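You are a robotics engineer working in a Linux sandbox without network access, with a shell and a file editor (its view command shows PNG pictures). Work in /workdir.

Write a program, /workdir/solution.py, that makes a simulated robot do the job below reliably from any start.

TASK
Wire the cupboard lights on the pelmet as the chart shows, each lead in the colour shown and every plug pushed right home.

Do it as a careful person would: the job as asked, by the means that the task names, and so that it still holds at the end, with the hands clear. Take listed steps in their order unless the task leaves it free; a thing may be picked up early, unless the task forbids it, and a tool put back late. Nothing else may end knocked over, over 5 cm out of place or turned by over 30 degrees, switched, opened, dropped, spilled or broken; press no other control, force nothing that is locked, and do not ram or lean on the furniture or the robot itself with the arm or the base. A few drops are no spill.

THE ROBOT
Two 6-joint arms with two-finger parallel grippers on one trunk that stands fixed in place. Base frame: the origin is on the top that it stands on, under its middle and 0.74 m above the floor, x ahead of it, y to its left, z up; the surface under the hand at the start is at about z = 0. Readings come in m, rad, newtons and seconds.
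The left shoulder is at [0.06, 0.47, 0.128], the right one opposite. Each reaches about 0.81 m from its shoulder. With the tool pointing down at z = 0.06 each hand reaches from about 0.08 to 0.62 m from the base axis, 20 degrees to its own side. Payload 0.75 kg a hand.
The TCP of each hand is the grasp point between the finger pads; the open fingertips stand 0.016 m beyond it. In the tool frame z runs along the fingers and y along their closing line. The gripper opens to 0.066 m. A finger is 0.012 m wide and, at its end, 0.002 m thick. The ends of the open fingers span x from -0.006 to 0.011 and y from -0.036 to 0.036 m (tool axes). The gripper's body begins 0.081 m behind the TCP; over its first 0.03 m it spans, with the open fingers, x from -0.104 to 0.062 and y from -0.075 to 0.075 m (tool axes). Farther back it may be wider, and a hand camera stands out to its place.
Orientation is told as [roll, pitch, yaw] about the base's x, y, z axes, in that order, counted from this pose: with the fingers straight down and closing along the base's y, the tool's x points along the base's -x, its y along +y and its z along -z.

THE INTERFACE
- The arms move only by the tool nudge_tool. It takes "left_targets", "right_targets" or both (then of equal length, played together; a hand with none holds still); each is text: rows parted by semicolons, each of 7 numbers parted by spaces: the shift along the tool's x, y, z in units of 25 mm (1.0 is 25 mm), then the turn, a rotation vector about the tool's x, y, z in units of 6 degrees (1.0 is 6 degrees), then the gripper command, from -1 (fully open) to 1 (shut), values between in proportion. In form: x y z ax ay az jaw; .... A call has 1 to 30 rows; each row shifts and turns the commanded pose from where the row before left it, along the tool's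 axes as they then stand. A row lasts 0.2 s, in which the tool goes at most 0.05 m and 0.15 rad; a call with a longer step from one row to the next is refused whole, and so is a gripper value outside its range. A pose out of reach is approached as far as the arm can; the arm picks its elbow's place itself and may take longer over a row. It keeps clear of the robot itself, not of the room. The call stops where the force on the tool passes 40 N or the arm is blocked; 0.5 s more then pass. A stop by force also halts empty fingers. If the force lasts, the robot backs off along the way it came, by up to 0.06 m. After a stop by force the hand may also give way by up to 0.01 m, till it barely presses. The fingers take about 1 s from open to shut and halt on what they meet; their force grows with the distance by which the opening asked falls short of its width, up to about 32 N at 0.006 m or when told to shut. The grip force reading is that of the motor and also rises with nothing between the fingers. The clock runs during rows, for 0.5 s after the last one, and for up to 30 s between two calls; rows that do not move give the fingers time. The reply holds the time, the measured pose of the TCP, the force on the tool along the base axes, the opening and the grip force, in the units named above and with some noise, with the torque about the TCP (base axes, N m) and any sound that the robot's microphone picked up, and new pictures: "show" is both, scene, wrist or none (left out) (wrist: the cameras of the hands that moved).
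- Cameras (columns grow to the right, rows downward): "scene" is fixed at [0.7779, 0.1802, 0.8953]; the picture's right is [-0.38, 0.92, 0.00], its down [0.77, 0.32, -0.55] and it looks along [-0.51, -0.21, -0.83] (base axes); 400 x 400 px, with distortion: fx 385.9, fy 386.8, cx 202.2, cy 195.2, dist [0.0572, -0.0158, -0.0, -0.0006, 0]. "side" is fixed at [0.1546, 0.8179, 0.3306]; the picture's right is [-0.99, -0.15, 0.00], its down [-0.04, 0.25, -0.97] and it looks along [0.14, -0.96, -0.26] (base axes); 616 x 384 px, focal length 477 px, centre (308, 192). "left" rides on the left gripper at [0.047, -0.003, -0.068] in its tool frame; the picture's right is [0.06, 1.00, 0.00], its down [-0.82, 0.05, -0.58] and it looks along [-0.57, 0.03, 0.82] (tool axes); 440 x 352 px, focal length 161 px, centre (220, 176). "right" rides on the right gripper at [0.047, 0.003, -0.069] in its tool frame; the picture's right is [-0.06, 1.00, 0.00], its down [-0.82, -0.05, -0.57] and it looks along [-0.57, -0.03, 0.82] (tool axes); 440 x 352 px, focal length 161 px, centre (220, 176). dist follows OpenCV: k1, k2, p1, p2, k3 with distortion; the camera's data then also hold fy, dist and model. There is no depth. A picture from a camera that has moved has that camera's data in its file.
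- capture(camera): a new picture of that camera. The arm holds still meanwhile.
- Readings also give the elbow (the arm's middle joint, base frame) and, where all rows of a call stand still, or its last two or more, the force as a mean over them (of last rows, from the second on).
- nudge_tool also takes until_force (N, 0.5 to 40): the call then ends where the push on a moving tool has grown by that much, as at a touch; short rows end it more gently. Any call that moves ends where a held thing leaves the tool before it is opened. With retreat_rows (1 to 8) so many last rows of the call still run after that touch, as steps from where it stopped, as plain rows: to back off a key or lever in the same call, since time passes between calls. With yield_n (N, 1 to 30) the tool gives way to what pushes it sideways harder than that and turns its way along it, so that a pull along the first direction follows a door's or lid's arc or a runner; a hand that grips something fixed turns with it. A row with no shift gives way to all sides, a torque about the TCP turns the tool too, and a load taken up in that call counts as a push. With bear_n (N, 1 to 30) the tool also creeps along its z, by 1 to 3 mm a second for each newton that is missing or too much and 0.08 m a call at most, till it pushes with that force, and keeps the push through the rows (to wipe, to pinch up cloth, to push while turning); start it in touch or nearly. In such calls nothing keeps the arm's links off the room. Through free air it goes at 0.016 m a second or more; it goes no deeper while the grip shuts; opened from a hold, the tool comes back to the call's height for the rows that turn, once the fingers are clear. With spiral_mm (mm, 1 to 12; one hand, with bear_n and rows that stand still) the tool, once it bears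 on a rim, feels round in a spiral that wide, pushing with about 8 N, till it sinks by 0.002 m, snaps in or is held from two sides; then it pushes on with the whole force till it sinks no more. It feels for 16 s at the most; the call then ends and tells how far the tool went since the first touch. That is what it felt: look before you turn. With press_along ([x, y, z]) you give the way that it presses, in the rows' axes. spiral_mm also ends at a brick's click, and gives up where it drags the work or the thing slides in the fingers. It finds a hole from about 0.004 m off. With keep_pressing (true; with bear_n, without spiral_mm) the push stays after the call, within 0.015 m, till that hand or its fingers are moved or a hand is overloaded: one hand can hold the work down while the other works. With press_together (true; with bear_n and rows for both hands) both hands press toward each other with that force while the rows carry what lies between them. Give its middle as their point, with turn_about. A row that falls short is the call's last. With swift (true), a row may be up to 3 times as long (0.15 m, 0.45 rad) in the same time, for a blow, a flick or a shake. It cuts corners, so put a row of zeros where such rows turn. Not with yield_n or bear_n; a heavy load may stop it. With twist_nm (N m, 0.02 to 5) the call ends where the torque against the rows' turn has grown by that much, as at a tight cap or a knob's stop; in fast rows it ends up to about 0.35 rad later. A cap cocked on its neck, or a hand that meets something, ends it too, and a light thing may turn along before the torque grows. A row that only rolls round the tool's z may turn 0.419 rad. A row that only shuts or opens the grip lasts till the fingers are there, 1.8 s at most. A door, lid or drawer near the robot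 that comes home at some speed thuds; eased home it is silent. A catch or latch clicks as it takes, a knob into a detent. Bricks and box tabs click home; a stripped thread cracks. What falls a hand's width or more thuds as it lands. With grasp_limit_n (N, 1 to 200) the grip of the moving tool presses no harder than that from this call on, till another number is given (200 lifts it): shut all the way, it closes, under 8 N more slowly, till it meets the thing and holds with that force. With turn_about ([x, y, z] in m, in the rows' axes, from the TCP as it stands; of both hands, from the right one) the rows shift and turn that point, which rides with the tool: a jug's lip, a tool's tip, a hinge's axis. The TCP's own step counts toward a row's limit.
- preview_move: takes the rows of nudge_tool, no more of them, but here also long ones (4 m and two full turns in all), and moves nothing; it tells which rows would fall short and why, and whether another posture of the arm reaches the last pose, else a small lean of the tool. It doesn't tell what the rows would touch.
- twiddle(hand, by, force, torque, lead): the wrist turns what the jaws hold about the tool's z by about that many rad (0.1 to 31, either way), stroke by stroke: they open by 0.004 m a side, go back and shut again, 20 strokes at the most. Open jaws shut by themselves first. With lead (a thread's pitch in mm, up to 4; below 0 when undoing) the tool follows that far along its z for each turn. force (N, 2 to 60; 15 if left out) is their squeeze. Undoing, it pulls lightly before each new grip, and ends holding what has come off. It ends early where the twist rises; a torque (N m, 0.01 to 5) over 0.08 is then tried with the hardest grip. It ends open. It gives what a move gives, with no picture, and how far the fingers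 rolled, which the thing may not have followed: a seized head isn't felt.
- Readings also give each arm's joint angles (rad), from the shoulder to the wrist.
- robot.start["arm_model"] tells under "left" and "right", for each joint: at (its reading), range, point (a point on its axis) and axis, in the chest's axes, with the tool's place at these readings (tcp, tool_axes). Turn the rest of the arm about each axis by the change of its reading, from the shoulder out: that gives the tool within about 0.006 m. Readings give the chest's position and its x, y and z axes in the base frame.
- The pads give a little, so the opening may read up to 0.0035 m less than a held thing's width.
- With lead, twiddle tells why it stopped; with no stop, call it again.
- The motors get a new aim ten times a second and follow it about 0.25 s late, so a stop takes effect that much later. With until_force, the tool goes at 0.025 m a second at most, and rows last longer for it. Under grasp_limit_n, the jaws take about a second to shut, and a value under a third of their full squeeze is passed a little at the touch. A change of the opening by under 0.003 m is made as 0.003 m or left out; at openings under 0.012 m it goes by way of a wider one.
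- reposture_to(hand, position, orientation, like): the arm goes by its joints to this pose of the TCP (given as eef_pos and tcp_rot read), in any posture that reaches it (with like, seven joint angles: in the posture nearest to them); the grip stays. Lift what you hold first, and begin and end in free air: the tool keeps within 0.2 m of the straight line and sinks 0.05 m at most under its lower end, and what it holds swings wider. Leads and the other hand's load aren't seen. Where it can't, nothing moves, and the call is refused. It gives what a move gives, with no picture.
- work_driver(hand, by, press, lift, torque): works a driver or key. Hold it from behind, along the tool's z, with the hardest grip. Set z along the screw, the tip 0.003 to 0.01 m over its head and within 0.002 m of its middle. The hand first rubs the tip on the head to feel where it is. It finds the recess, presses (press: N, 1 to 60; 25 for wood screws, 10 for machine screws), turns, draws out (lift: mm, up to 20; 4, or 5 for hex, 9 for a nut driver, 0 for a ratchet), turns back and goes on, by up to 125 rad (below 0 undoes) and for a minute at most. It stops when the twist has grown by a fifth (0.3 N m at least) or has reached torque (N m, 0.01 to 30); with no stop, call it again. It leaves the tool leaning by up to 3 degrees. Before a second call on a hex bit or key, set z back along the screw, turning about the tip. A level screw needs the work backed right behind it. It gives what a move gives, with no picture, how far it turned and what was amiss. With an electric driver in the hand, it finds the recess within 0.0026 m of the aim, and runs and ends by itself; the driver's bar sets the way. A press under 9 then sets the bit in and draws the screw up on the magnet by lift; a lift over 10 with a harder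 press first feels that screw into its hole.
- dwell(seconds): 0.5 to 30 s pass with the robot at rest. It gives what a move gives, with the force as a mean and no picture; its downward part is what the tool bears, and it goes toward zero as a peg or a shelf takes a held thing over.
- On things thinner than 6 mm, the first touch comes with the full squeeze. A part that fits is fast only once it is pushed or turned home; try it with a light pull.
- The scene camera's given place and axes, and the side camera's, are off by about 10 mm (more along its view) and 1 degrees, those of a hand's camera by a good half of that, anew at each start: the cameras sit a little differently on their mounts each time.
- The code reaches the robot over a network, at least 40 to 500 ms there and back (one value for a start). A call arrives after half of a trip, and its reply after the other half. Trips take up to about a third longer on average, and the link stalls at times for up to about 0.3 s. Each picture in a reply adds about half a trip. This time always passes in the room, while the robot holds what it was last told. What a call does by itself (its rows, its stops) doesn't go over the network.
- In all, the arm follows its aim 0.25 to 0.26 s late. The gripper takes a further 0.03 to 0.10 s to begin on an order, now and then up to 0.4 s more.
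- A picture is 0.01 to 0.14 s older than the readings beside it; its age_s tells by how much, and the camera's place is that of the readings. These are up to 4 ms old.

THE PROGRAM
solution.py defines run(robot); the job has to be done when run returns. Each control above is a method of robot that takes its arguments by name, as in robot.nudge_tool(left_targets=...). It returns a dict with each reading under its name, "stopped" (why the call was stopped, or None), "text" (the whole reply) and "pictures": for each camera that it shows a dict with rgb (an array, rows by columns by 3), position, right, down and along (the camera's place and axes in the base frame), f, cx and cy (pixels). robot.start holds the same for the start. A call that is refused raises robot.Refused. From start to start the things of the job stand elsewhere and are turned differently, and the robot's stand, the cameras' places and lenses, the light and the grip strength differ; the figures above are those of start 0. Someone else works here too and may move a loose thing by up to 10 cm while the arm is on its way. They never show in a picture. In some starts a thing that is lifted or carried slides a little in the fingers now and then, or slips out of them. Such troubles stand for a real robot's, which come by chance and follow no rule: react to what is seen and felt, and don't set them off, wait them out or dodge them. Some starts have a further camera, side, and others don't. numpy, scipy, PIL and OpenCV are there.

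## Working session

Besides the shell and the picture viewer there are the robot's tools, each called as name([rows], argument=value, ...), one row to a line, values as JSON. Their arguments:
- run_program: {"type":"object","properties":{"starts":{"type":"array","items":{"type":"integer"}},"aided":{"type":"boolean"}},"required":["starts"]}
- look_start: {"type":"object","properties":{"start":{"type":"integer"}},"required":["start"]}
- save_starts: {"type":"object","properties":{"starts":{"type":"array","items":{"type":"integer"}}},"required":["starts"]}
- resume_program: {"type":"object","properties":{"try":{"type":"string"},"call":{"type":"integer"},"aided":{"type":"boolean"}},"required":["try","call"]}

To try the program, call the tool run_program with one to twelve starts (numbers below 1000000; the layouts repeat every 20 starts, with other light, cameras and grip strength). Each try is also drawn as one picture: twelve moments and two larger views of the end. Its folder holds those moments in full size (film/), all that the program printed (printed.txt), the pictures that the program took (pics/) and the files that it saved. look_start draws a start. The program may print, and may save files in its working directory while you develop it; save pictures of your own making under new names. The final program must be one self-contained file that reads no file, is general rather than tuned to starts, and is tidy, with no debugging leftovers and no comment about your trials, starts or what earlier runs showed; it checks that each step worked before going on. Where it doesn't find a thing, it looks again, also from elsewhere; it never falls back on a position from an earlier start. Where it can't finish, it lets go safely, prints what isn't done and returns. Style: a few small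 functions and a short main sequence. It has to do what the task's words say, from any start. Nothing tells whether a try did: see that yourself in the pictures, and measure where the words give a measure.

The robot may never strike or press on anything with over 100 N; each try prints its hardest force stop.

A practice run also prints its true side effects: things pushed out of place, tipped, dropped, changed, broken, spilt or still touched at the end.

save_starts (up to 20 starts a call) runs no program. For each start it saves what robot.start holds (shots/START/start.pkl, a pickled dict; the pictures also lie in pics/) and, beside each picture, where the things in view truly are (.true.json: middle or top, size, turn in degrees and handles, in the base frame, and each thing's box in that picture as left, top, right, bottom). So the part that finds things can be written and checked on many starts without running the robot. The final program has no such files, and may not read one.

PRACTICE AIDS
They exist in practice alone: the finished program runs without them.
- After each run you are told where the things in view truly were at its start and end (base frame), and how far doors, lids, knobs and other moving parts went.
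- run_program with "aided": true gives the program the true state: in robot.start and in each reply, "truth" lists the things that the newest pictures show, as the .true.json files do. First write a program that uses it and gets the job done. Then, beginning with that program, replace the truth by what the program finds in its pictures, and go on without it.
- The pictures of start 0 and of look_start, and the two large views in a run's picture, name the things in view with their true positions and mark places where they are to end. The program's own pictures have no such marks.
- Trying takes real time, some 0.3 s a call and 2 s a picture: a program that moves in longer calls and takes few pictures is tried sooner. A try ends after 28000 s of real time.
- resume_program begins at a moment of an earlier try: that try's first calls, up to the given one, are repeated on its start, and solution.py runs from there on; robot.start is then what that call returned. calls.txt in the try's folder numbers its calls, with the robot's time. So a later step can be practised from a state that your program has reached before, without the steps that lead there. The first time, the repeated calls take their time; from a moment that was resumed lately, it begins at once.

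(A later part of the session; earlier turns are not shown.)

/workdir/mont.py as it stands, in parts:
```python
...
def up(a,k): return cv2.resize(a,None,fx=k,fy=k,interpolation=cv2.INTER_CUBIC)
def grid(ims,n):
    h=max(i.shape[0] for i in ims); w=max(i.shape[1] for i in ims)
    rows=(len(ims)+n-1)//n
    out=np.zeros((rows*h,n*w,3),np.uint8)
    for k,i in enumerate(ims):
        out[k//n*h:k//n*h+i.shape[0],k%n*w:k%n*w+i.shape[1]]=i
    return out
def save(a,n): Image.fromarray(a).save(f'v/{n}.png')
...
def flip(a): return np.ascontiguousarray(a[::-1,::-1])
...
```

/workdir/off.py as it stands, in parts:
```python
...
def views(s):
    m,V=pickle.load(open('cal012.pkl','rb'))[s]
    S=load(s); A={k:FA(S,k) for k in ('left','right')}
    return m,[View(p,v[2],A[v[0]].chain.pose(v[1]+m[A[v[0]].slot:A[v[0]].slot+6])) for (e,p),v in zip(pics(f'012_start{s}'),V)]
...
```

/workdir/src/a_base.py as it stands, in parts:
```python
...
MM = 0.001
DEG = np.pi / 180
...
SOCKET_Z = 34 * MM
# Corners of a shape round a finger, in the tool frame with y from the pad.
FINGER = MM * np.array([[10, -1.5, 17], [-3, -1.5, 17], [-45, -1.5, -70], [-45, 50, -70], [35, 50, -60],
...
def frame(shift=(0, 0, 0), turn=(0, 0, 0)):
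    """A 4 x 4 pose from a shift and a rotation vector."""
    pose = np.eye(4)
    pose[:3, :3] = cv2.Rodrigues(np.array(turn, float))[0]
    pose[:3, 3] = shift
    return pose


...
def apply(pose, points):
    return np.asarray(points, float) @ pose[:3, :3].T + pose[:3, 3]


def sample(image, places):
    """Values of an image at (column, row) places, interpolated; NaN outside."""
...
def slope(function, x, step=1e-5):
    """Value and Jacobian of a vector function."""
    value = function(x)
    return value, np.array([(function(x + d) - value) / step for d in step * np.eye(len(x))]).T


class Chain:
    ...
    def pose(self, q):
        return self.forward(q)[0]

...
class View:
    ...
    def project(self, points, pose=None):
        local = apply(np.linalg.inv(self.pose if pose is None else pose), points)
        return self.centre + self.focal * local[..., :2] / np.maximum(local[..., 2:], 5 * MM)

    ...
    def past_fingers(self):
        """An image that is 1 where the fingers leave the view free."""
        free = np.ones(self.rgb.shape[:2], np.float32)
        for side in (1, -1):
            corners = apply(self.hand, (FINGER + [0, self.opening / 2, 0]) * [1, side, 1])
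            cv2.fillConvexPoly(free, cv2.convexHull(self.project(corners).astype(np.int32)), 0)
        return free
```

View /workdir/v/a.png

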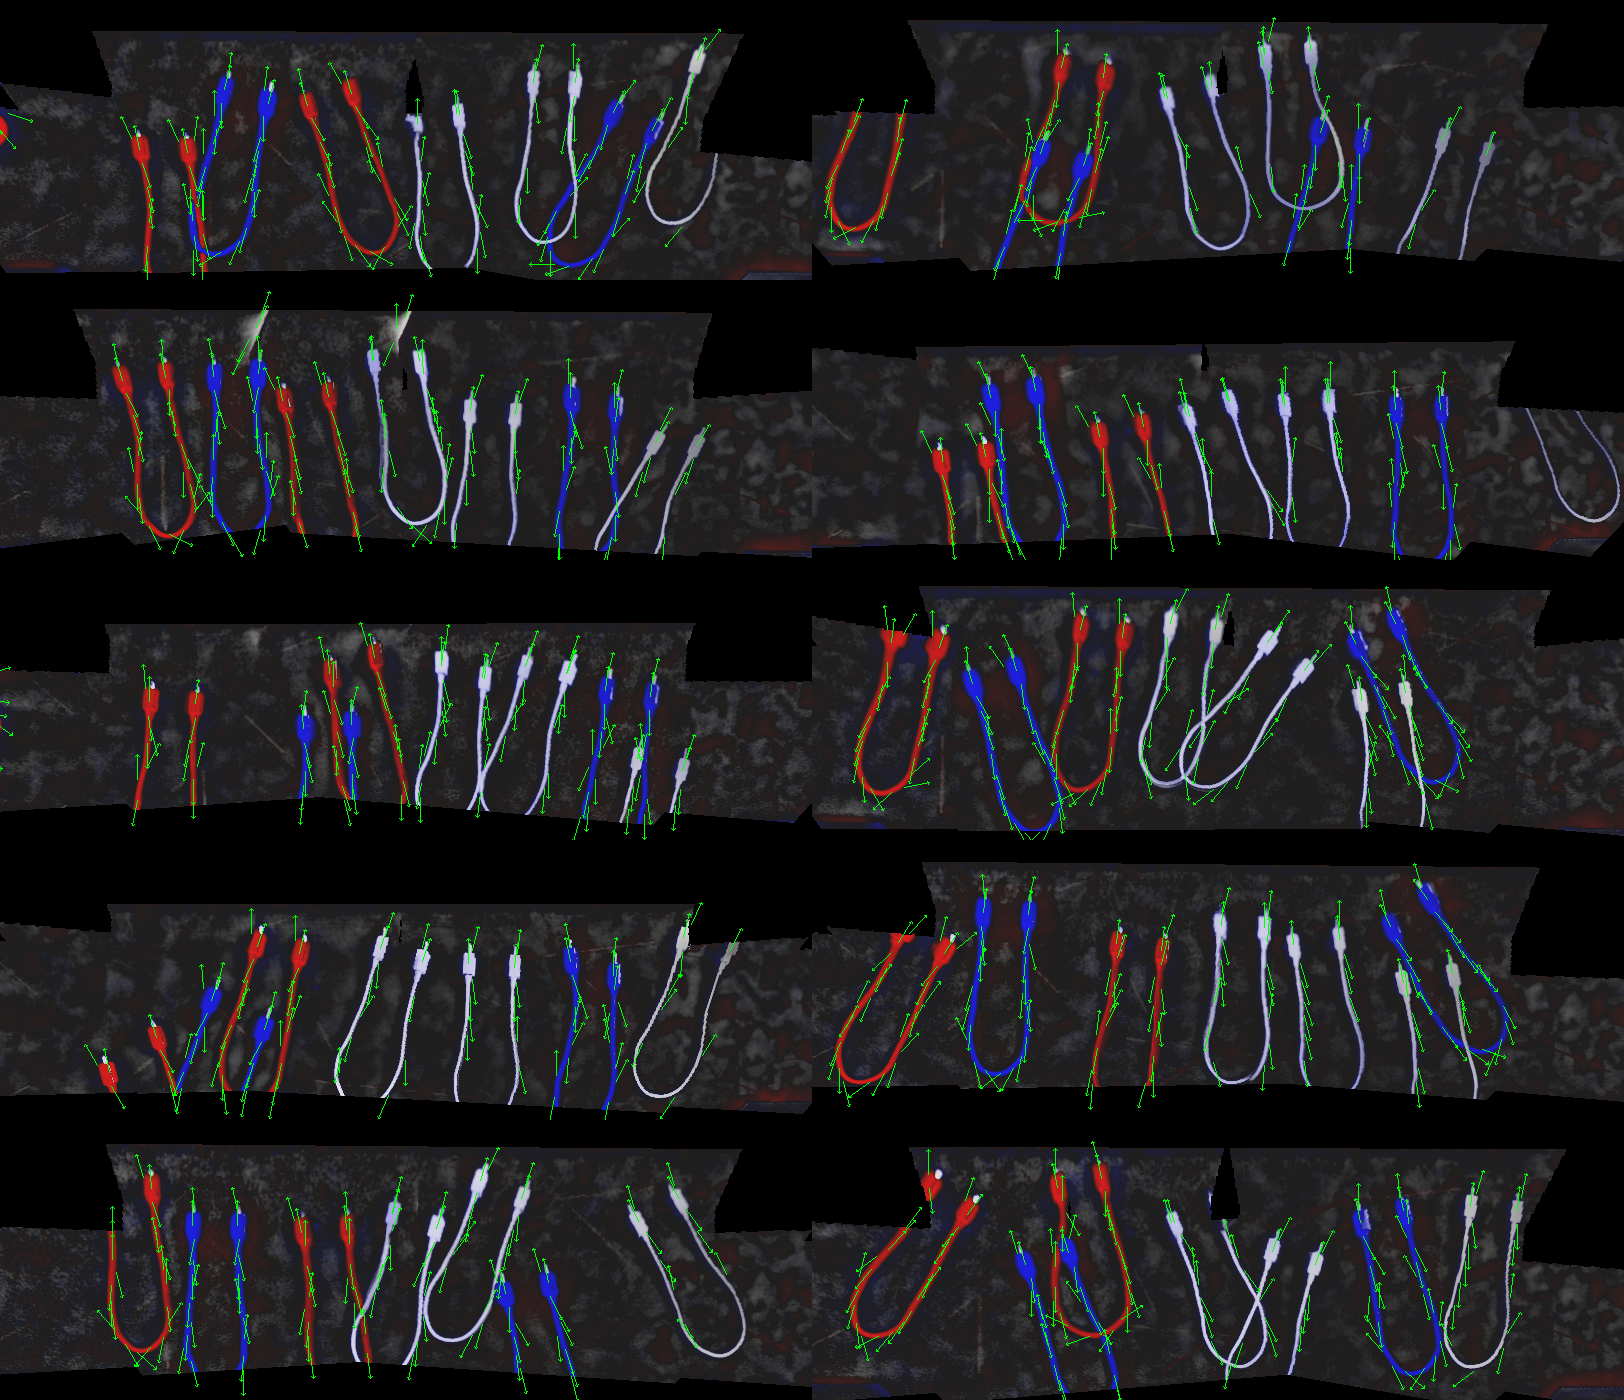

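```bash
cd /workdir && python - <<'E'
s=open('src/a_base.py').read()
s=s.replace('''# Corners of a shape''','''# The chart: colour and the two sockets of each lead, the sockets counted from the left.
CHART = [("red", 0, 1), ("blue", 3, 4), ("red", 2, 6), ("white", 5, 7), ("white", 8, 10), ("blue", 11, 12),
         ("white", 9, 13)]

# A plug's frame is in the middle of its body, with x along the pin.
BODY = MM * np.array([13, 6.5, 6.5])
PIN = {"red": 10 * MM, "blue": 14 * MM, "white": 14 * MM}
TAIL = 23 * MM
CABLE = 0.30

# Corners of a shape''')
open('src/a_base.py','w').write(s)
E
cat > src/c_map.py <<'E'


def tints(change):
    """How red, blue and white a change of log colour is."""
    r, g, b = np.moveaxis(change, -1, 0)
    red, blue = r - (g + b) / 2, b - r
    white = np.minimum(r, g) - 1.5 * np.maximum(red, 0) - 1.5 * np.maximum(blue - 0.3, 0)
    blue = blue - 0.6 * np.clip(r, 0, 1) - 0.6 * np.maximum(b - g - 0.6, 0)
    return {"red": np.tanh(1.2 * red), "blue": np.tanh(0.9 * blue), "white": np.tanh(2.2 * white)}


def direction(angle):
    return np.stack([np.cos(angle), np.sin(angle)], -1)


class TableMap:
    """The table in front of the pelmet from above: for each colour, where it stands out."""
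    CELL = 1.25 * MM
    CORNER = np.array([0.0, -0.62])
    LEVEL = 5 * MM

    def __init__(self, views, pelmet):
        self.views, self.pelmet = views, pelmet
        xs, ys = np.arange(0, 0.53, self.CELL), np.arange(0, 1.24, self.CELL)
        self.places = np.stack(np.broadcast_arrays(xs[None], ys[:, None]), -1) + self.CORNER
        points = np.dstack([self.places, np.full(self.places.shape[:2], self.LEVEL)])
        before = apply(np.linalg.inv(pelmet), points)[..., 0] < -6 * MM
        total, weights, self.rgb = 0, 1e-9, 0
        for view in views:
            pixels = view.project(points)
            seen = (sample(view.past_fingers(), pixels) > 0.99) & before
            light = np.log(np.nan_to_num(sample(view.rgb, pixels)) + 8)
            light = light[tuple(ndimage.distance_transform_edt(~seen, return_distances=False, return_indices=True))]
            coarse = cv2.medianBlur(cv2.convertScaleAbs(light[::2, ::2], alpha=45), 23)
            ground = cv2.GaussianBlur(cv2.resize(coarse, light.shape[1::-1]) / 45, (0, 0), 4)
            weight = np.minimum(ndimage.distance_transform_edt(seen) / 12, 1) ** 2
            weight *= (0.25 / np.linalg.norm(points - view.pose[:3, 3], axis=-1)) ** 10
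            weight /= np.exp(4 * (ground.mean(-1) - np.median(np.log(view.rgb + 8))))
            total, weights = total + weight[..., None] * (light - ground), weights + weight
            self.rgb = self.rgb + weight[..., None] * np.exp(light)
        self.rgb = self.rgb / weights[..., None]
        self.seen = np.float32(weights > 1e-5)
        self.tint = {name: np.float32(tint) * self.seen for name, tint in tints(total / weights[..., None]).items()}

    def at(self, image, places):
        return np.nan_to_num(sample(image, (places - self.CORNER) / self.CELL))

    def plugs(self, colour):
        """The likely plugs of a colour on the table, as (x, y, heading, score), the best first."""
        tint = cv2.GaussianBlur(self.tint[colour], (0, 0), 1)
        centres = self.places[cv2.GaussianBlur(tint, (0, 0), 3) > 0.15]
        best, heading = np.zeros(len(centres)), np.zeros(len(centres))
        for angle in np.arange(-180, 180, 6) * DEG:
            axes = MM * direction(np.array([angle, angle + np.pi / 2]))

            def probe(alongs, acrosses):
                offsets = np.array([[(a, b) for a in alongs] for b in acrosses]) @ axes
                return np.maximum(self.at(tint, centres[:, None, None] + offsets), 0)

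            body = probe((-9, -3, 3, 9), (-4.2, 4.2)).reshape(-1, 8)
            tail = probe((-19, -24, -30, -36), (0,)).mean((1, 2))
            ahead = probe((33, 39), (0,)).min((1, 2))
            around = [probe((-8, 0, 8), (-13, 13)), probe((20, 25), (-5, 5)), probe((-22, -28), (-7.5, 7.5))]
            score = 0.5 * body.min(1) + 0.4 * body.mean(1) + 0.4 * np.minimum(tail, body.min(1)) - 0.25 * ahead
            score -= sum(0.3 * part.mean(2).min(1) + 0.15 * part.mean((1, 2)) for part in around)
            score /= 0.5 + 0.5 * body.max(1)
            heading[score > best] = angle
            best = np.maximum(best, score)
        found = []
        for k in np.argsort(-best)[:np.sum(best > 0.3)]:
            if all(np.linalg.norm(centres[k] - other[:2]) > 17 * MM for other in found):
                found.append(np.r_[centres[k], heading[k], best[k]])
        return found[:10]

    def follow(self, colour, plug):
        """Follow the cable from a plug. Returns rows (x, y, heading, merit) where it may end."""
        step, turns = 4 * MM, np.arange(-16, 17, 4) * DEG
        tint = cv2.GaussianBlur(self.tint[colour], (0, 0), 0.7)
        beam = np.array([[*(plug[:2] - TAIL * direction(plug[2])), plug[2] + np.pi + turn, 0] for turn in turns])
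        ends = []
        for count in range(1, round(CABLE / step) + 10):
            bend = np.tile(turns, len(beam))
            beam = np.repeat(beam, len(turns), 0)
            beam[:, 2] += bend
            beam[:, :2] += step * direction(beam[:, 2])
            place, across = beam[:, :2], 6 * MM * direction(beam[:, 2] + np.pi / 2)
            ridge = self.at(tint, place) - np.maximum(np.minimum(self.at(tint, place + across), self.at(tint, place - across)), 0)
            beam[:, 3] += np.tanh(5 * ridge) + 0.3 * (1 - self.at(self.seen, place)) - 6 * bend ** 2
            beam = beam[np.argsort(-beam[:, 3])]
            cells = np.round(beam[:, :3] / [2.5 * MM, 2.5 * MM, 10 * DEG]) @ [1e6, 1e3, 1]
            beam = beam[np.sort(np.unique(cells, return_index=True)[1])[:700]]
            merit = beam[:, 3] / count - 0.3 * ((count * step - CABLE) / 0.04) ** 2
            if count * step > CABLE - 0.04:
                ends.append(np.c_[beam[:, :3], merit])
        return np.vstack(ends)


def link(ends, plug, slack=8 * MM):
    """How well a followed cable arrives at a plug, from 0 to about 1."""
    off = np.linalg.norm(ends[:, :2] - plug[:2] + TAIL * direction(plug[2]), axis=1)
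    return max(0, np.max(ends[:, 3] - 0.2 * (off / slack) ** 2 - (1 - np.cos(ends[:, 2] - plug[2]))))
E
cat > src/d_fit.py <<'E'


def plug_edges(pose, eye, colour):
    """End points (n, 2, 3), in the plug's frame, of its edges that are seen from the eye."""
    eye = apply(np.linalg.inv(pose), eye)
    edges = []
    for along, a, b in ((0, 1, 2), (1, 0, 2), (2, 0, 1)):
        for sa, sb in ((1, 1), (1, -1), (-1, 1), (-1, -1)):
            if sa * eye[a] > BODY[a] or sb * eye[b] > BODY[b]:
                ends = np.zeros((2, 3))
                ends[:, along], ends[:, a], ends[:, b] = (-0.85, 0.85), sa, sb
                edges.append(ends * (BODY - 0.3 * MM))
    aside = np.cross([1, 0, 0], eye)
    aside /= np.linalg.norm(aside)
    for side in (aside, -aside):
        edges.append([[-14 * MM, 0, 0] + 4 * MM * side, [-TAIL, 0, 0] + 3 * MM * side])
    return np.array(edges)


def fit_plug(view, pose, colour, spread):
    """Shift and turn a plug's pose, within the six spreads, till its edges lie on the picture's.

    Returns the pose and the edges' mean strength.
    """
    light = cv2.GaussianBlur(np.sqrt(view.rgb), (0, 0), 0.7)
    gradient = [cv2.Sobel(light, cv2.CV_32F, *order, scale=1 / 8) for order in ((1, 0), (0, 1))]
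    edges = plug_edges(pose, view.pose[:3, 3], colour)
    points = edges[:, :1] + np.linspace(0, 1, 8)[:, None] * (edges[:, 1:] - edges[:, :1])
    random, mean, scatter = np.random.default_rng(0), np.zeros(6), np.diag(np.square(spread))
    for count in (4000, 1500, 800, 500, 500, 500):
        pixels, jacobian = slope(lambda x: view.project(apply(pose @ frame(x[:3], x[3:]), points)).ravel(), mean)
        tries = random.multivariate_normal(mean, scatter, count)
        places = (pixels + (tries - mean) @ jacobian.T).reshape(count, len(edges), 8, 2)
        run = places[:, :, -1] - places[:, :, 0]
        across = [np.nan_to_num(sample(part, places)).mean(2) for part in gradient]
        strength = np.linalg.norm(across[0] * run[..., 1:] - across[1] * run[..., :1], axis=-1)
        length = np.linalg.norm(run, axis=-1)
        strength = np.sqrt(strength * length).sum(1) / length.sum(1)
        merit = np.log(strength + 1e-6) - 0.012 * np.sum(np.square(tries / spread), 1)
        best = np.argsort(-merit)[:40]
        mean, scatter = tries[best].mean(0), 1.5 * np.cov(tries[best].T)
    return pose @ frame(mean[:3], mean[3:]), strength[best[0]]
E
cat > t.py <<'E'
from off import *
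ims=[]
for s in map(int,sys.argv[1:]):
    m,V=views(s); t=time.time()
    M=TableMap([V[k] for k in (6,7,14,15)],frame((m[0],m[1],0),(0,0,m[2]))); o=''
    for c in ('red','blue','white'):
        P=M.plugs(c); o+=' | '+' '.join('%d'%(100*p[3]) for p in P)
        if s in (0,10,16):
            E=[M.follow(c,p) for p in P]
            for i in range(len(P)):
                for j in range(i):
                    l=link(E[i],P[j]),link(E[j],P[i])
                    if max(l)>0.3: o+=' (%d-%d %.2f %.2f)'%(j,i,*l)
        for p in P[:2]:
            T=frame((p[0],p[1],0.0065),(0,0,p[2])); best=None
            for v in V:
                u=v.project(T[:3,3]); d=np.linalg.norm(T[:3,3]-v.pose[:3,3])
                if 30<u[0]<410 and 35<u[1]<140 and (best is None or d<best[0]): best=(d,v)
            if best is None or best[0]>0.19: continue
            v=best[1]; F,st=fit_plug(v,T,c,np.array([3*MM,3*MM,0.5*MM,1*DEG,1*DEG,6*DEG]))
            u0=v.project(F[:3,3]).astype(int)-30; im=up(cv2.getRectSubPix(v.rgb,(61,61),tuple(u0+30.)),3).clip(0,255).astype(np.uint8)
            for e in plug_edges(F,v.pose[:3,3],c):
                a,b=((v.project(apply(F,e))-u0+0.5)*3-0.5)*16; cv2.line(im,a.astype(int),b.astype(int),(0,255,0),1,cv2.LINE_AA,4)
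            im=flip(im); cv2.putText(im,'%d %.2f'%(s,st),(0,14),0,0.5,(255,255,0)); ims.append(im)
    print(s,o,round(time.time()-t,1))
save(grid(ims[:24],8),'a')
E
python t.py 0 2 4 6 8 10 12 14 16 18
```

```text
0  | 84 81 77 73 67 47 40 33 30 | 86 85 72 50 49 44 41 38 37 37 (7-9 0.00 0.35) | 96 96 91 86 42 30 5.9
2  | 68 67 52 49 46 43 40 40 39 37 | 87 82 59 55 42 37 33 32 31 30 | 85 76 74 69 68 57 1.7
4  | 78 77 63 61 61 33 33 | 86 79 65 57 47 35 32 30 | 99 93 91 78 77 65 55 47 2.3
6  | 87 84 81 79 67 60 46 45 37 31 | 92 91 79 68 55 43 36 35 32 | 88 88 84 80 2.0
8  | 85 80 70 68 55 53 36 34 34 33 | 83 79 76 56 47 43 38 38 35 33 | 102 99 96 94 88 79 56 55 2.2
10  | 75 74 68 67 63 35 35 35 35 33 (0-7 0.93 0.93) | 89 85 84 58 35 34 32 32 | 102 101 99 96 93 81 5.7
12  | 88 86 79 78 68 60 57 43 41 30 | 91 88 78 71 57 33 33 | 97 96 95 93 77 36 1.9
14  | 89 75 72 69 60 49 43 35 32 32 | 87 86 77 71 53 34 33 | 101 96 91 88 83 81 2.2
16  | 83 75 69 62 35 33 32 (0-4 0.79 0.79) | 90 83 80 75 54 36 34 32 31 30 (5-7 0.47 0.46) (6-9 0.00 0.66) | 105 104 96 89 86 74 72 68 (0-2 0.86 0.84) 5.4
18  | 81 76 76 63 56 46 37 37 36 35 | 91 89 79 51 49 30 30 | 103 99 93 90 74 37 2.2
```

View /workdir/v/a.png

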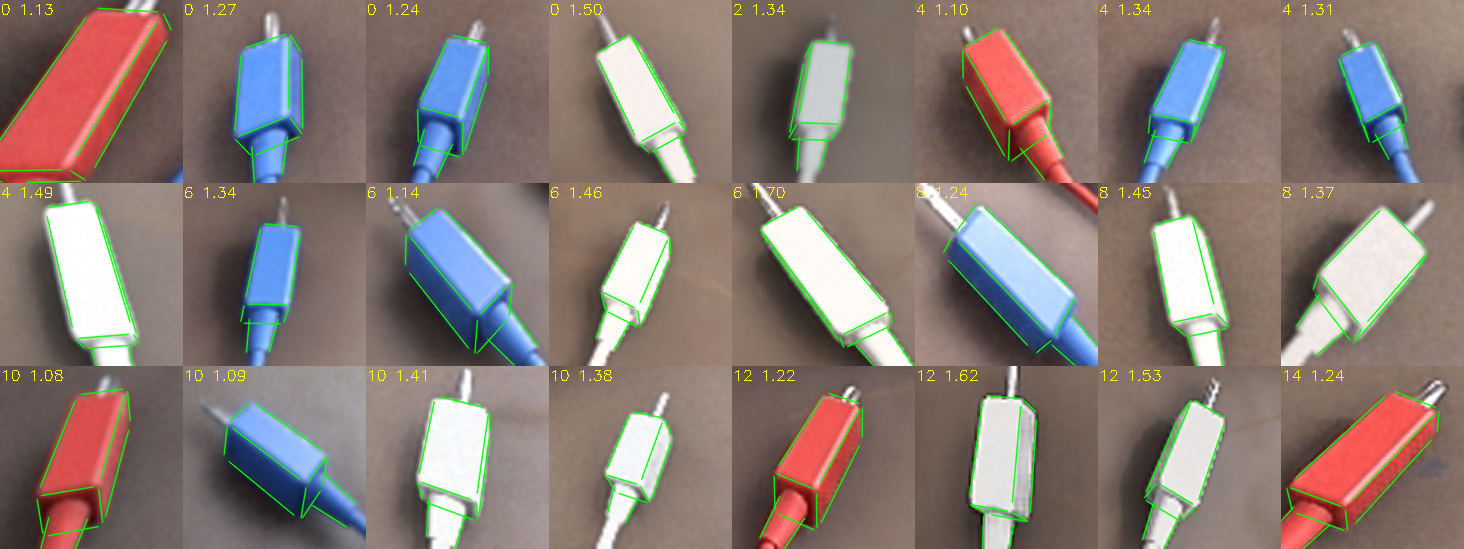

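```bash
cd /workdir && cat > t.py <<'E'
from off import *
import off
ims=[]
for s in map(int,sys.argv[1:]):
    m,V=views(s)
    M=TableMap([V[k] for k in (6,7,14,15)],frame((m[0],m[1],0),(0,0,m[2]))); o=''
    im=np.ascontiguousarray(M.rgb.clip(0,255).astype(np.uint8))
    for c in ('red','blue','white'):
        P=[p for p in M.plugs(c) if p[3]>0.45]
        for p in P:
            u=(p[:2]-M.CORNER)/M.CELL; cv2.arrowedLine(im,u.astype(int),(u+45*p[3]*direction(p[2])).astype(int),(0,255,0),1)
        if s in (10,):
          for L in (0.24,0.26,0.28,0.30):
            off.CABLE=L; E=[M.follow(c,p) for p in P]; o+=f'\n{c} {L}'
            for i in range(len(P)):
                for j in range(i):
                    l=link(E[i],P[j]),link(E[j],P[i])
                    if max(l)>0.3: o+=' (%d-%d %.2f %.2f)'%(j,i,*l)
    print(s,o); ims.append(np.ascontiguousarray(im.transpose(1,0,2)[::-1,::-1])[30:310,20:-90])
save(grid(ims,2),'a')
E
python t.py 10 6 12 14
```

```text
10 
red 0.24
red 0.26
red 0.28
red 0.3
blue 0.24
blue 0.26
blue 0.28
blue 0.3
white 0.24
white 0.26
white 0.28
white 0.3
6 
12 
14 
```

View /workdir/v/a.png

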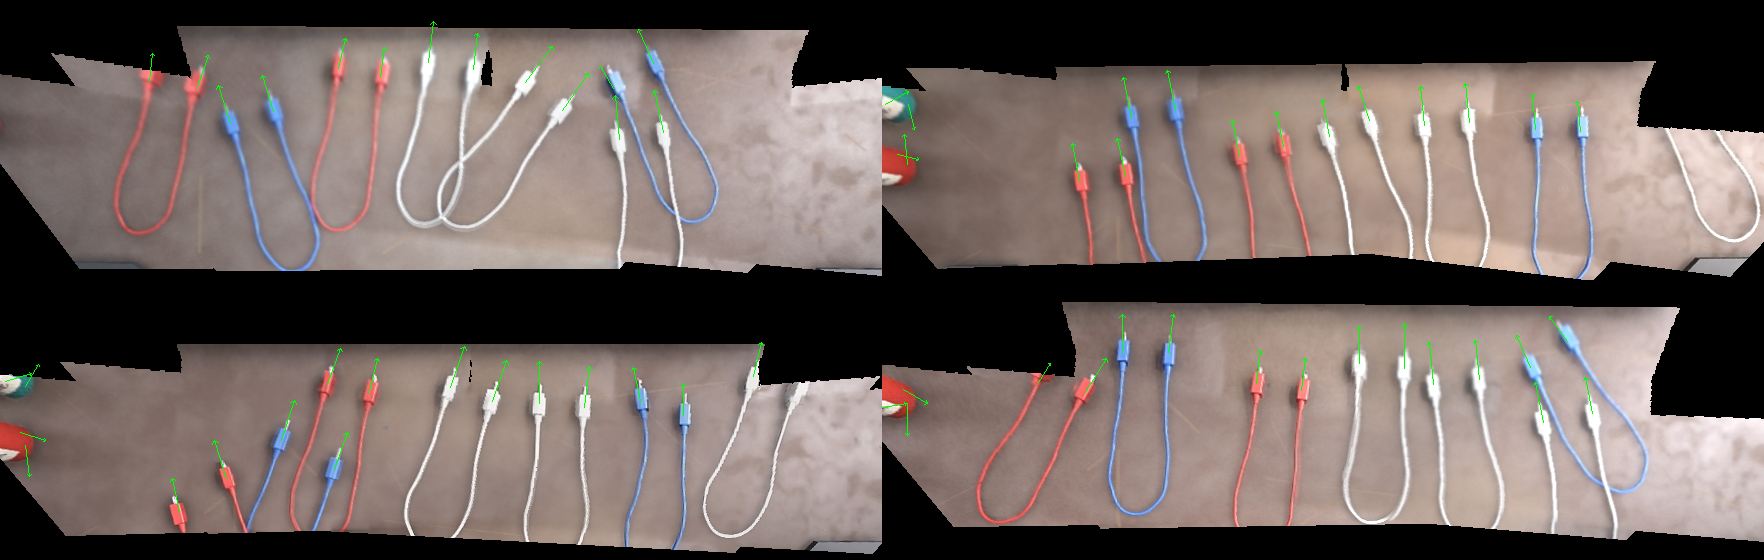

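```bash
cd /workdir && ls && cat src/a_base.py src/b_calib.py
```

```text
an1.py
an2.py
ba.py
cal012.pkl
explib.py
kin.py
mont.py
off.py
pics
runs
shots
solution.py
src
start0
t.py
v
import cv2
import numpy as np
from scipy import ndimage
from scipy.spatial.transform import Rotation

MM = 0.001
DEG = np.pi / 180

# Sockets along the pelmet from its middle (left is positive) and their height over the table.
SOCKET_Y = MM * np.array([312, 246, 210, 144, 81, 45, -6, -42, -78, -114, -165, -201, -264, -345])
SOCKET_Z = 34 * MM
# The chart: colour and the two sockets of each lead, the sockets counted from the left.
CHART = [("red", 0, 1), ("blue", 3, 4), ("red", 2, 6), ("white", 5, 7), ("white", 8, 10), ("blue", 11, 12),
         ("white", 9, 13)]

# A plug's frame is in the middle of its body, with x along the pin.
BODY = MM * np.array([13, 6.5, 6.5])
PIN = {"red": 10 * MM, "blue": 14 * MM, "white": 14 * MM}
TAIL = 23 * MM
CABLE = 0.30

# Corners of a shape round a finger, in the tool frame with y from the pad.
FINGER = MM * np.array([[10, -1.5, 17], [-3, -1.5, 17], [-45, -1.5, -70], [-45, 50, -70], [35, 50, -60],
                        [25, 45, -25]])


def frame(shift=(0, 0, 0), turn=(0, 0, 0)):
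    """A 4 x 4 pose from a shift and a rotation vector."""
    pose = np.eye(4)
    pose[:3, :3] = cv2.Rodrigues(np.array(turn, float))[0]
    pose[:3, 3] = shift
    return pose


def turn_of(pose):
    return Rotation.from_matrix(pose[:3, :3]).as_rotvec()


def apply(pose, points):
    return np.asarray(points, float) @ pose[:3, :3].T + pose[:3, 3]


def sample(image, places):
    """Values of an image at (column, row) places, interpolated; NaN outside."""
    flat = np.reshape(places, (-1, 2)).astype(np.float32)
    padded = np.resize(flat, (len(flat) // 1024 + 1, 1024, 2))
    values = cv2.remap(image, padded, None, cv2.INTER_LINEAR, borderValue=[np.nan] * 3)
    values = values.reshape(-1, *image.shape[2:])[:len(flat)]
    return values.reshape(np.shape(places)[:-1] + image.shape[2:])


def peaks(score, size, least):
    """Index rows of the local maxima of an array, the highest first."""
    found = np.argwhere((score == ndimage.maximum_filter(score, size)) & (score > least))
    return found[np.argsort(-score[tuple(found.T)])]


def slope(function, x, step=1e-5):
    """Value and Jacobian of a vector function."""
    value = function(x)
    return value, np.array([(function(x + d) - value) / step for d in step * np.eye(len(x))]).T


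class Chain:
    """The kinematics of one arm."""
    JOINTS = [0, 1, 3, 4, 5, 6]

    def __init__(self, start, side):
        model, chest = start["arm_model"][side], np.array(start["chest position"])
        self.home = np.array(model["at"])[self.JOINTS]
        self.limits = np.array(model["range"])[self.JOINTS]
        self.points = np.array(model["point"])[self.JOINTS] + chest
        self.axes = np.array(model["axis"])[self.JOINTS]
        self.axes /= np.linalg.norm(self.axes, axis=1, keepdims=True)
        axes = Rotation.from_matrix(np.array(model["tool_axes"]).T)
        self.tool = frame(model["tcp"] + chest, axes.as_rotvec())

    def forward(self, q):
        """The tool's pose and its Jacobian (shift, turn) at joint angles q."""
        pose, points, axes = np.eye(4), [], []
        for point, axis, angle in zip(self.points, self.axes, q - self.home):
            points.append(apply(pose, point))
            axes.append(pose[:3, :3] @ axis)
            link = frame(point, axis * angle)
            link[:3, 3] -= link[:3, :3] @ point
            pose = pose @ link
        pose = pose @ self.tool
        return pose, np.vstack([np.cross(axes, pose[:3, 3] - points).T, np.transpose(axes)])

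    def pose(self, q):
        return self.forward(q)[0]

    def inverse(self, goal, q):
        """Joint angles near q that give the pose, or None."""
        for _ in range(40):
            pose, jacobian = self.forward(q)
            error = np.r_[goal[:3, 3] - pose[:3, 3], turn_of(goal @ np.linalg.inv(pose))]
            if abs(error).max() < 1e-5:
                return q
            step = np.linalg.solve(jacobian.T @ jacobian + 1e-5 * np.eye(6), jacobian.T @ error)
            q = q + step * min(1, 0.4 / abs(step).max())
        return None


class View:
    """A hand camera's picture, with the camera's pose in the base frame."""

    def __init__(self, picture, pose, hand=None, opening=0.066):
        self.rgb = picture["rgb"].astype(np.float32)
        self.focal, self.centre = picture["f"], np.array([picture["cx"], picture["cy"]]) - 0.5
        self.pose, self.hand, self.opening = pose, hand, opening

    def project(self, points, pose=None):
        local = apply(np.linalg.inv(self.pose if pose is None else pose), points)
        return self.centre + self.focal * local[..., :2] / np.maximum(local[..., 2:], 5 * MM)

    def colours(self, points):
        return sample(self.rgb, self.project(points))

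    def past_fingers(self):
        """An image that is 1 where the fingers leave the view free."""
        free = np.ones(self.rgb.shape[:2], np.float32)
        for side in (1, -1):
            corners = apply(self.hand, (FINGER + [0, self.opening / 2, 0]) * [1, side, 1])
            cv2.fillConvexPoly(free, cv2.convexHull(self.project(corners).astype(np.int32)), 0)
        return free


def dark_dots(view, pelmet, margin):
    """Pixel places and contrasts of the round dark spots near the row of sockets."""
    cell = 0.6 * MM
    ys, zs = np.arange(-0.47, 0.47, cell), np.arange(-margin, margin, cell) + SOCKET_Z
    face = np.stack(np.broadcast_arrays(0.0, ys[None], zs[:, None]), -1)
    light = np.log(np.nan_to_num(view.colours(apply(pelmet, face)).mean(-1)) + 15)
    light = cv2.GaussianBlur(light, (0, 0), 1.6)
    ring = [np.roll(light, (round(8 * np.sin(a)), round(9 * np.cos(a))), (0, 1))
            for a in np.arange(16) * np.pi / 8]
    contrast = np.min(ring, 0) - light
    spot = cv2.GaussianBlur(light, (0, 0), 4) - cv2.GaussianBlur(light, (0, 0), 1.5)
    spot[(contrast < 0.04) | (contrast < 0.5 * np.std(ring, 0))] *= 0.999
    places, contrasts = [], []
    for row, column in peaks(spot[9:-9, 9:-9], 9, 0.01) + 9:
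        if contrast[row, column] > max(0.05, 0.7 * np.std([r[row, column] for r in ring])):
            patch = spot[row - 4:row + 5, column - 4:column + 5]
            down, across = np.subtract(ndimage.center_of_mass(np.maximum(patch - 0.5 * patch[4, 4], 0)), 4)
            places.append(face[row, column] + cell * np.array([0, across, down]))
            contrasts.append(contrast[row, column])
    return view.project(apply(pelmet, np.reshape(places, (-1, 3)))), np.array(contrasts)


def match_dots(expected, covariance, dots, contrasts):
    """Beam search for the likeliest pairs (expected point, dot); returns its score and pairs."""
    beam = [(0.0, expected.ravel(), covariance, [])]
    for i in range(len(expected)):
        rows, grown = slice(2 * i, 2 * i + 2), []
        for score, mean, cov, pairs in beam:
            grown.append((score, mean, cov, pairs))
            inverse, offsets = np.linalg.inv(cov[rows, rows]), dots - mean[rows]
            distances = np.sum(offsets @ inverse * offsets, 1)
            gain = cov[:, rows] @ inverse
            rest = cov - gain @ cov[rows]
            worth = np.log(400 * np.minimum(contrasts, 0.4) * np.linalg.det(inverse) ** 0.5) - distances / 2
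            for k in np.flatnonzero(distances < 14):
                grown.append((score + worth[k], mean + gain @ offsets[k], rest, pairs + [(i, k)]))
        beam = sorted(grown, key=lambda entry: -entry[0])[:400]
    return beam[0][0], beam[0][3]


class Calibration:
    """A Kalman filter on the sockets as seen by the hand cameras.

    Its state is the pelmet's x, y and yaw and, for each arm, six joint offsets and the camera's
    shift and turn on its mount. Each picture also gets a little joint play of its own.
    """
    ARM_SPREAD = np.r_[np.array([0.7, 0.7, 0.7, 2.5, 2.5, 3.5]) * DEG, [5 * MM] * 3, [0.8 * DEG] * 3]
    PLAY = np.array([0.08, 0.08, 0.08, 0.15, 0.15, 0.15]) * DEG

    def __init__(self):
        self.mean = np.r_[0.43, -0.03, 0.0, np.zeros(24)]
        self.cov = np.diag(np.r_[0.05, 0.05, 6 * DEG, self.ARM_SPREAD, self.ARM_SPREAD] ** 2)

    def pelmet(self, state=None):
        """The frame at the foot of the sockets' face, x into the boxes."""
        x, y, yaw = (self.mean if state is None else state)[:3]
        return frame((x, y, 0), (0, 0, yaw))

    def camera(self, arm, q, state):
        own = state[arm.slot:arm.slot + 12]
        return arm.chain.pose(q + own[:6] + state[27:]) @ frame(own[6:9], own[9:]) @ arm.mount

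    def update(self, arm, q, picture, free):
        """Take in a picture. Returns its View and the sockets, among the free ones, found in it."""
        prior, cov = np.r_[self.mean, np.zeros(6)], np.diag(np.r_[np.zeros(27), self.PLAY ** 2])
        cov[:27, :27] = self.cov
        view, state = View(picture, self.camera(arm, q, prior)), prior
        sockets = np.c_[np.zeros(14), SOCKET_Y, np.full(14, SOCKET_Z)]

        def pixels(x):
            return view.project(apply(self.pelmet(x), sockets), self.camera(arm, q, x)).ravel()

        for noise in (1.0, 0.2):
            value, jacobian = slope(pixels, state)
            expected = (value + jacobian @ (prior - state)).reshape(14, 2)
            spread = jacobian @ cov @ jacobian.T + noise ** 2 * np.eye(28)
            near = np.linalg.norm(apply(self.pelmet(state), sockets) - view.pose[:3, 3], axis=1)
            inside = np.all(abs(value.reshape(14, 2) - view.centre) < view.centre + 20, axis=1)
            shown = [i for i in np.argsort(near) if i in free and inside[i] and near[i] < 0.38]
            if not shown:
                return view, []
            rows = np.ravel([(2 * i, 2 * i + 1) for i in shown])
            margin = 12 * MM + 6 * spread[rows[1], rows[1]] ** 0.5 * near[shown[0]] / view.focal
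            dots, contrasts = dark_dots(view, self.pelmet(state), min(margin, 0.07))
            score, pairs = match_dots(expected[shown], spread[np.ix_(rows, rows)], dots, contrasts)
            if not pairs:
                return View(picture, self.camera(arm, q, prior)), []
            found, seen = [shown[i] for i, _ in pairs], dots[[k for _, k in pairs]].ravel()
            rows = np.ravel([(2 * i, 2 * i + 1) for i in found])
            for _ in range(3):
                value, jacobian = (part[rows] for part in slope(pixels, state))
                gain = cov @ jacobian.T @ np.linalg.inv(jacobian @ cov @ jacobian.T + noise ** 2 * np.eye(len(rows)))
                state = prior + gain @ (seen - value - jacobian @ (prior - state))
            view.pose = self.camera(arm, q, state)
        self.dbg = dict(score=score, found=found, seen=seen.reshape(-1, 2), dots=dots, res=(seen - pixels(state)[rows]).reshape(-1, 2), play=state[27:])
        self.mean, self.cov = state[:27], (cov - gain @ jacobian @ cov)[:27, :27]
        return view, found
```

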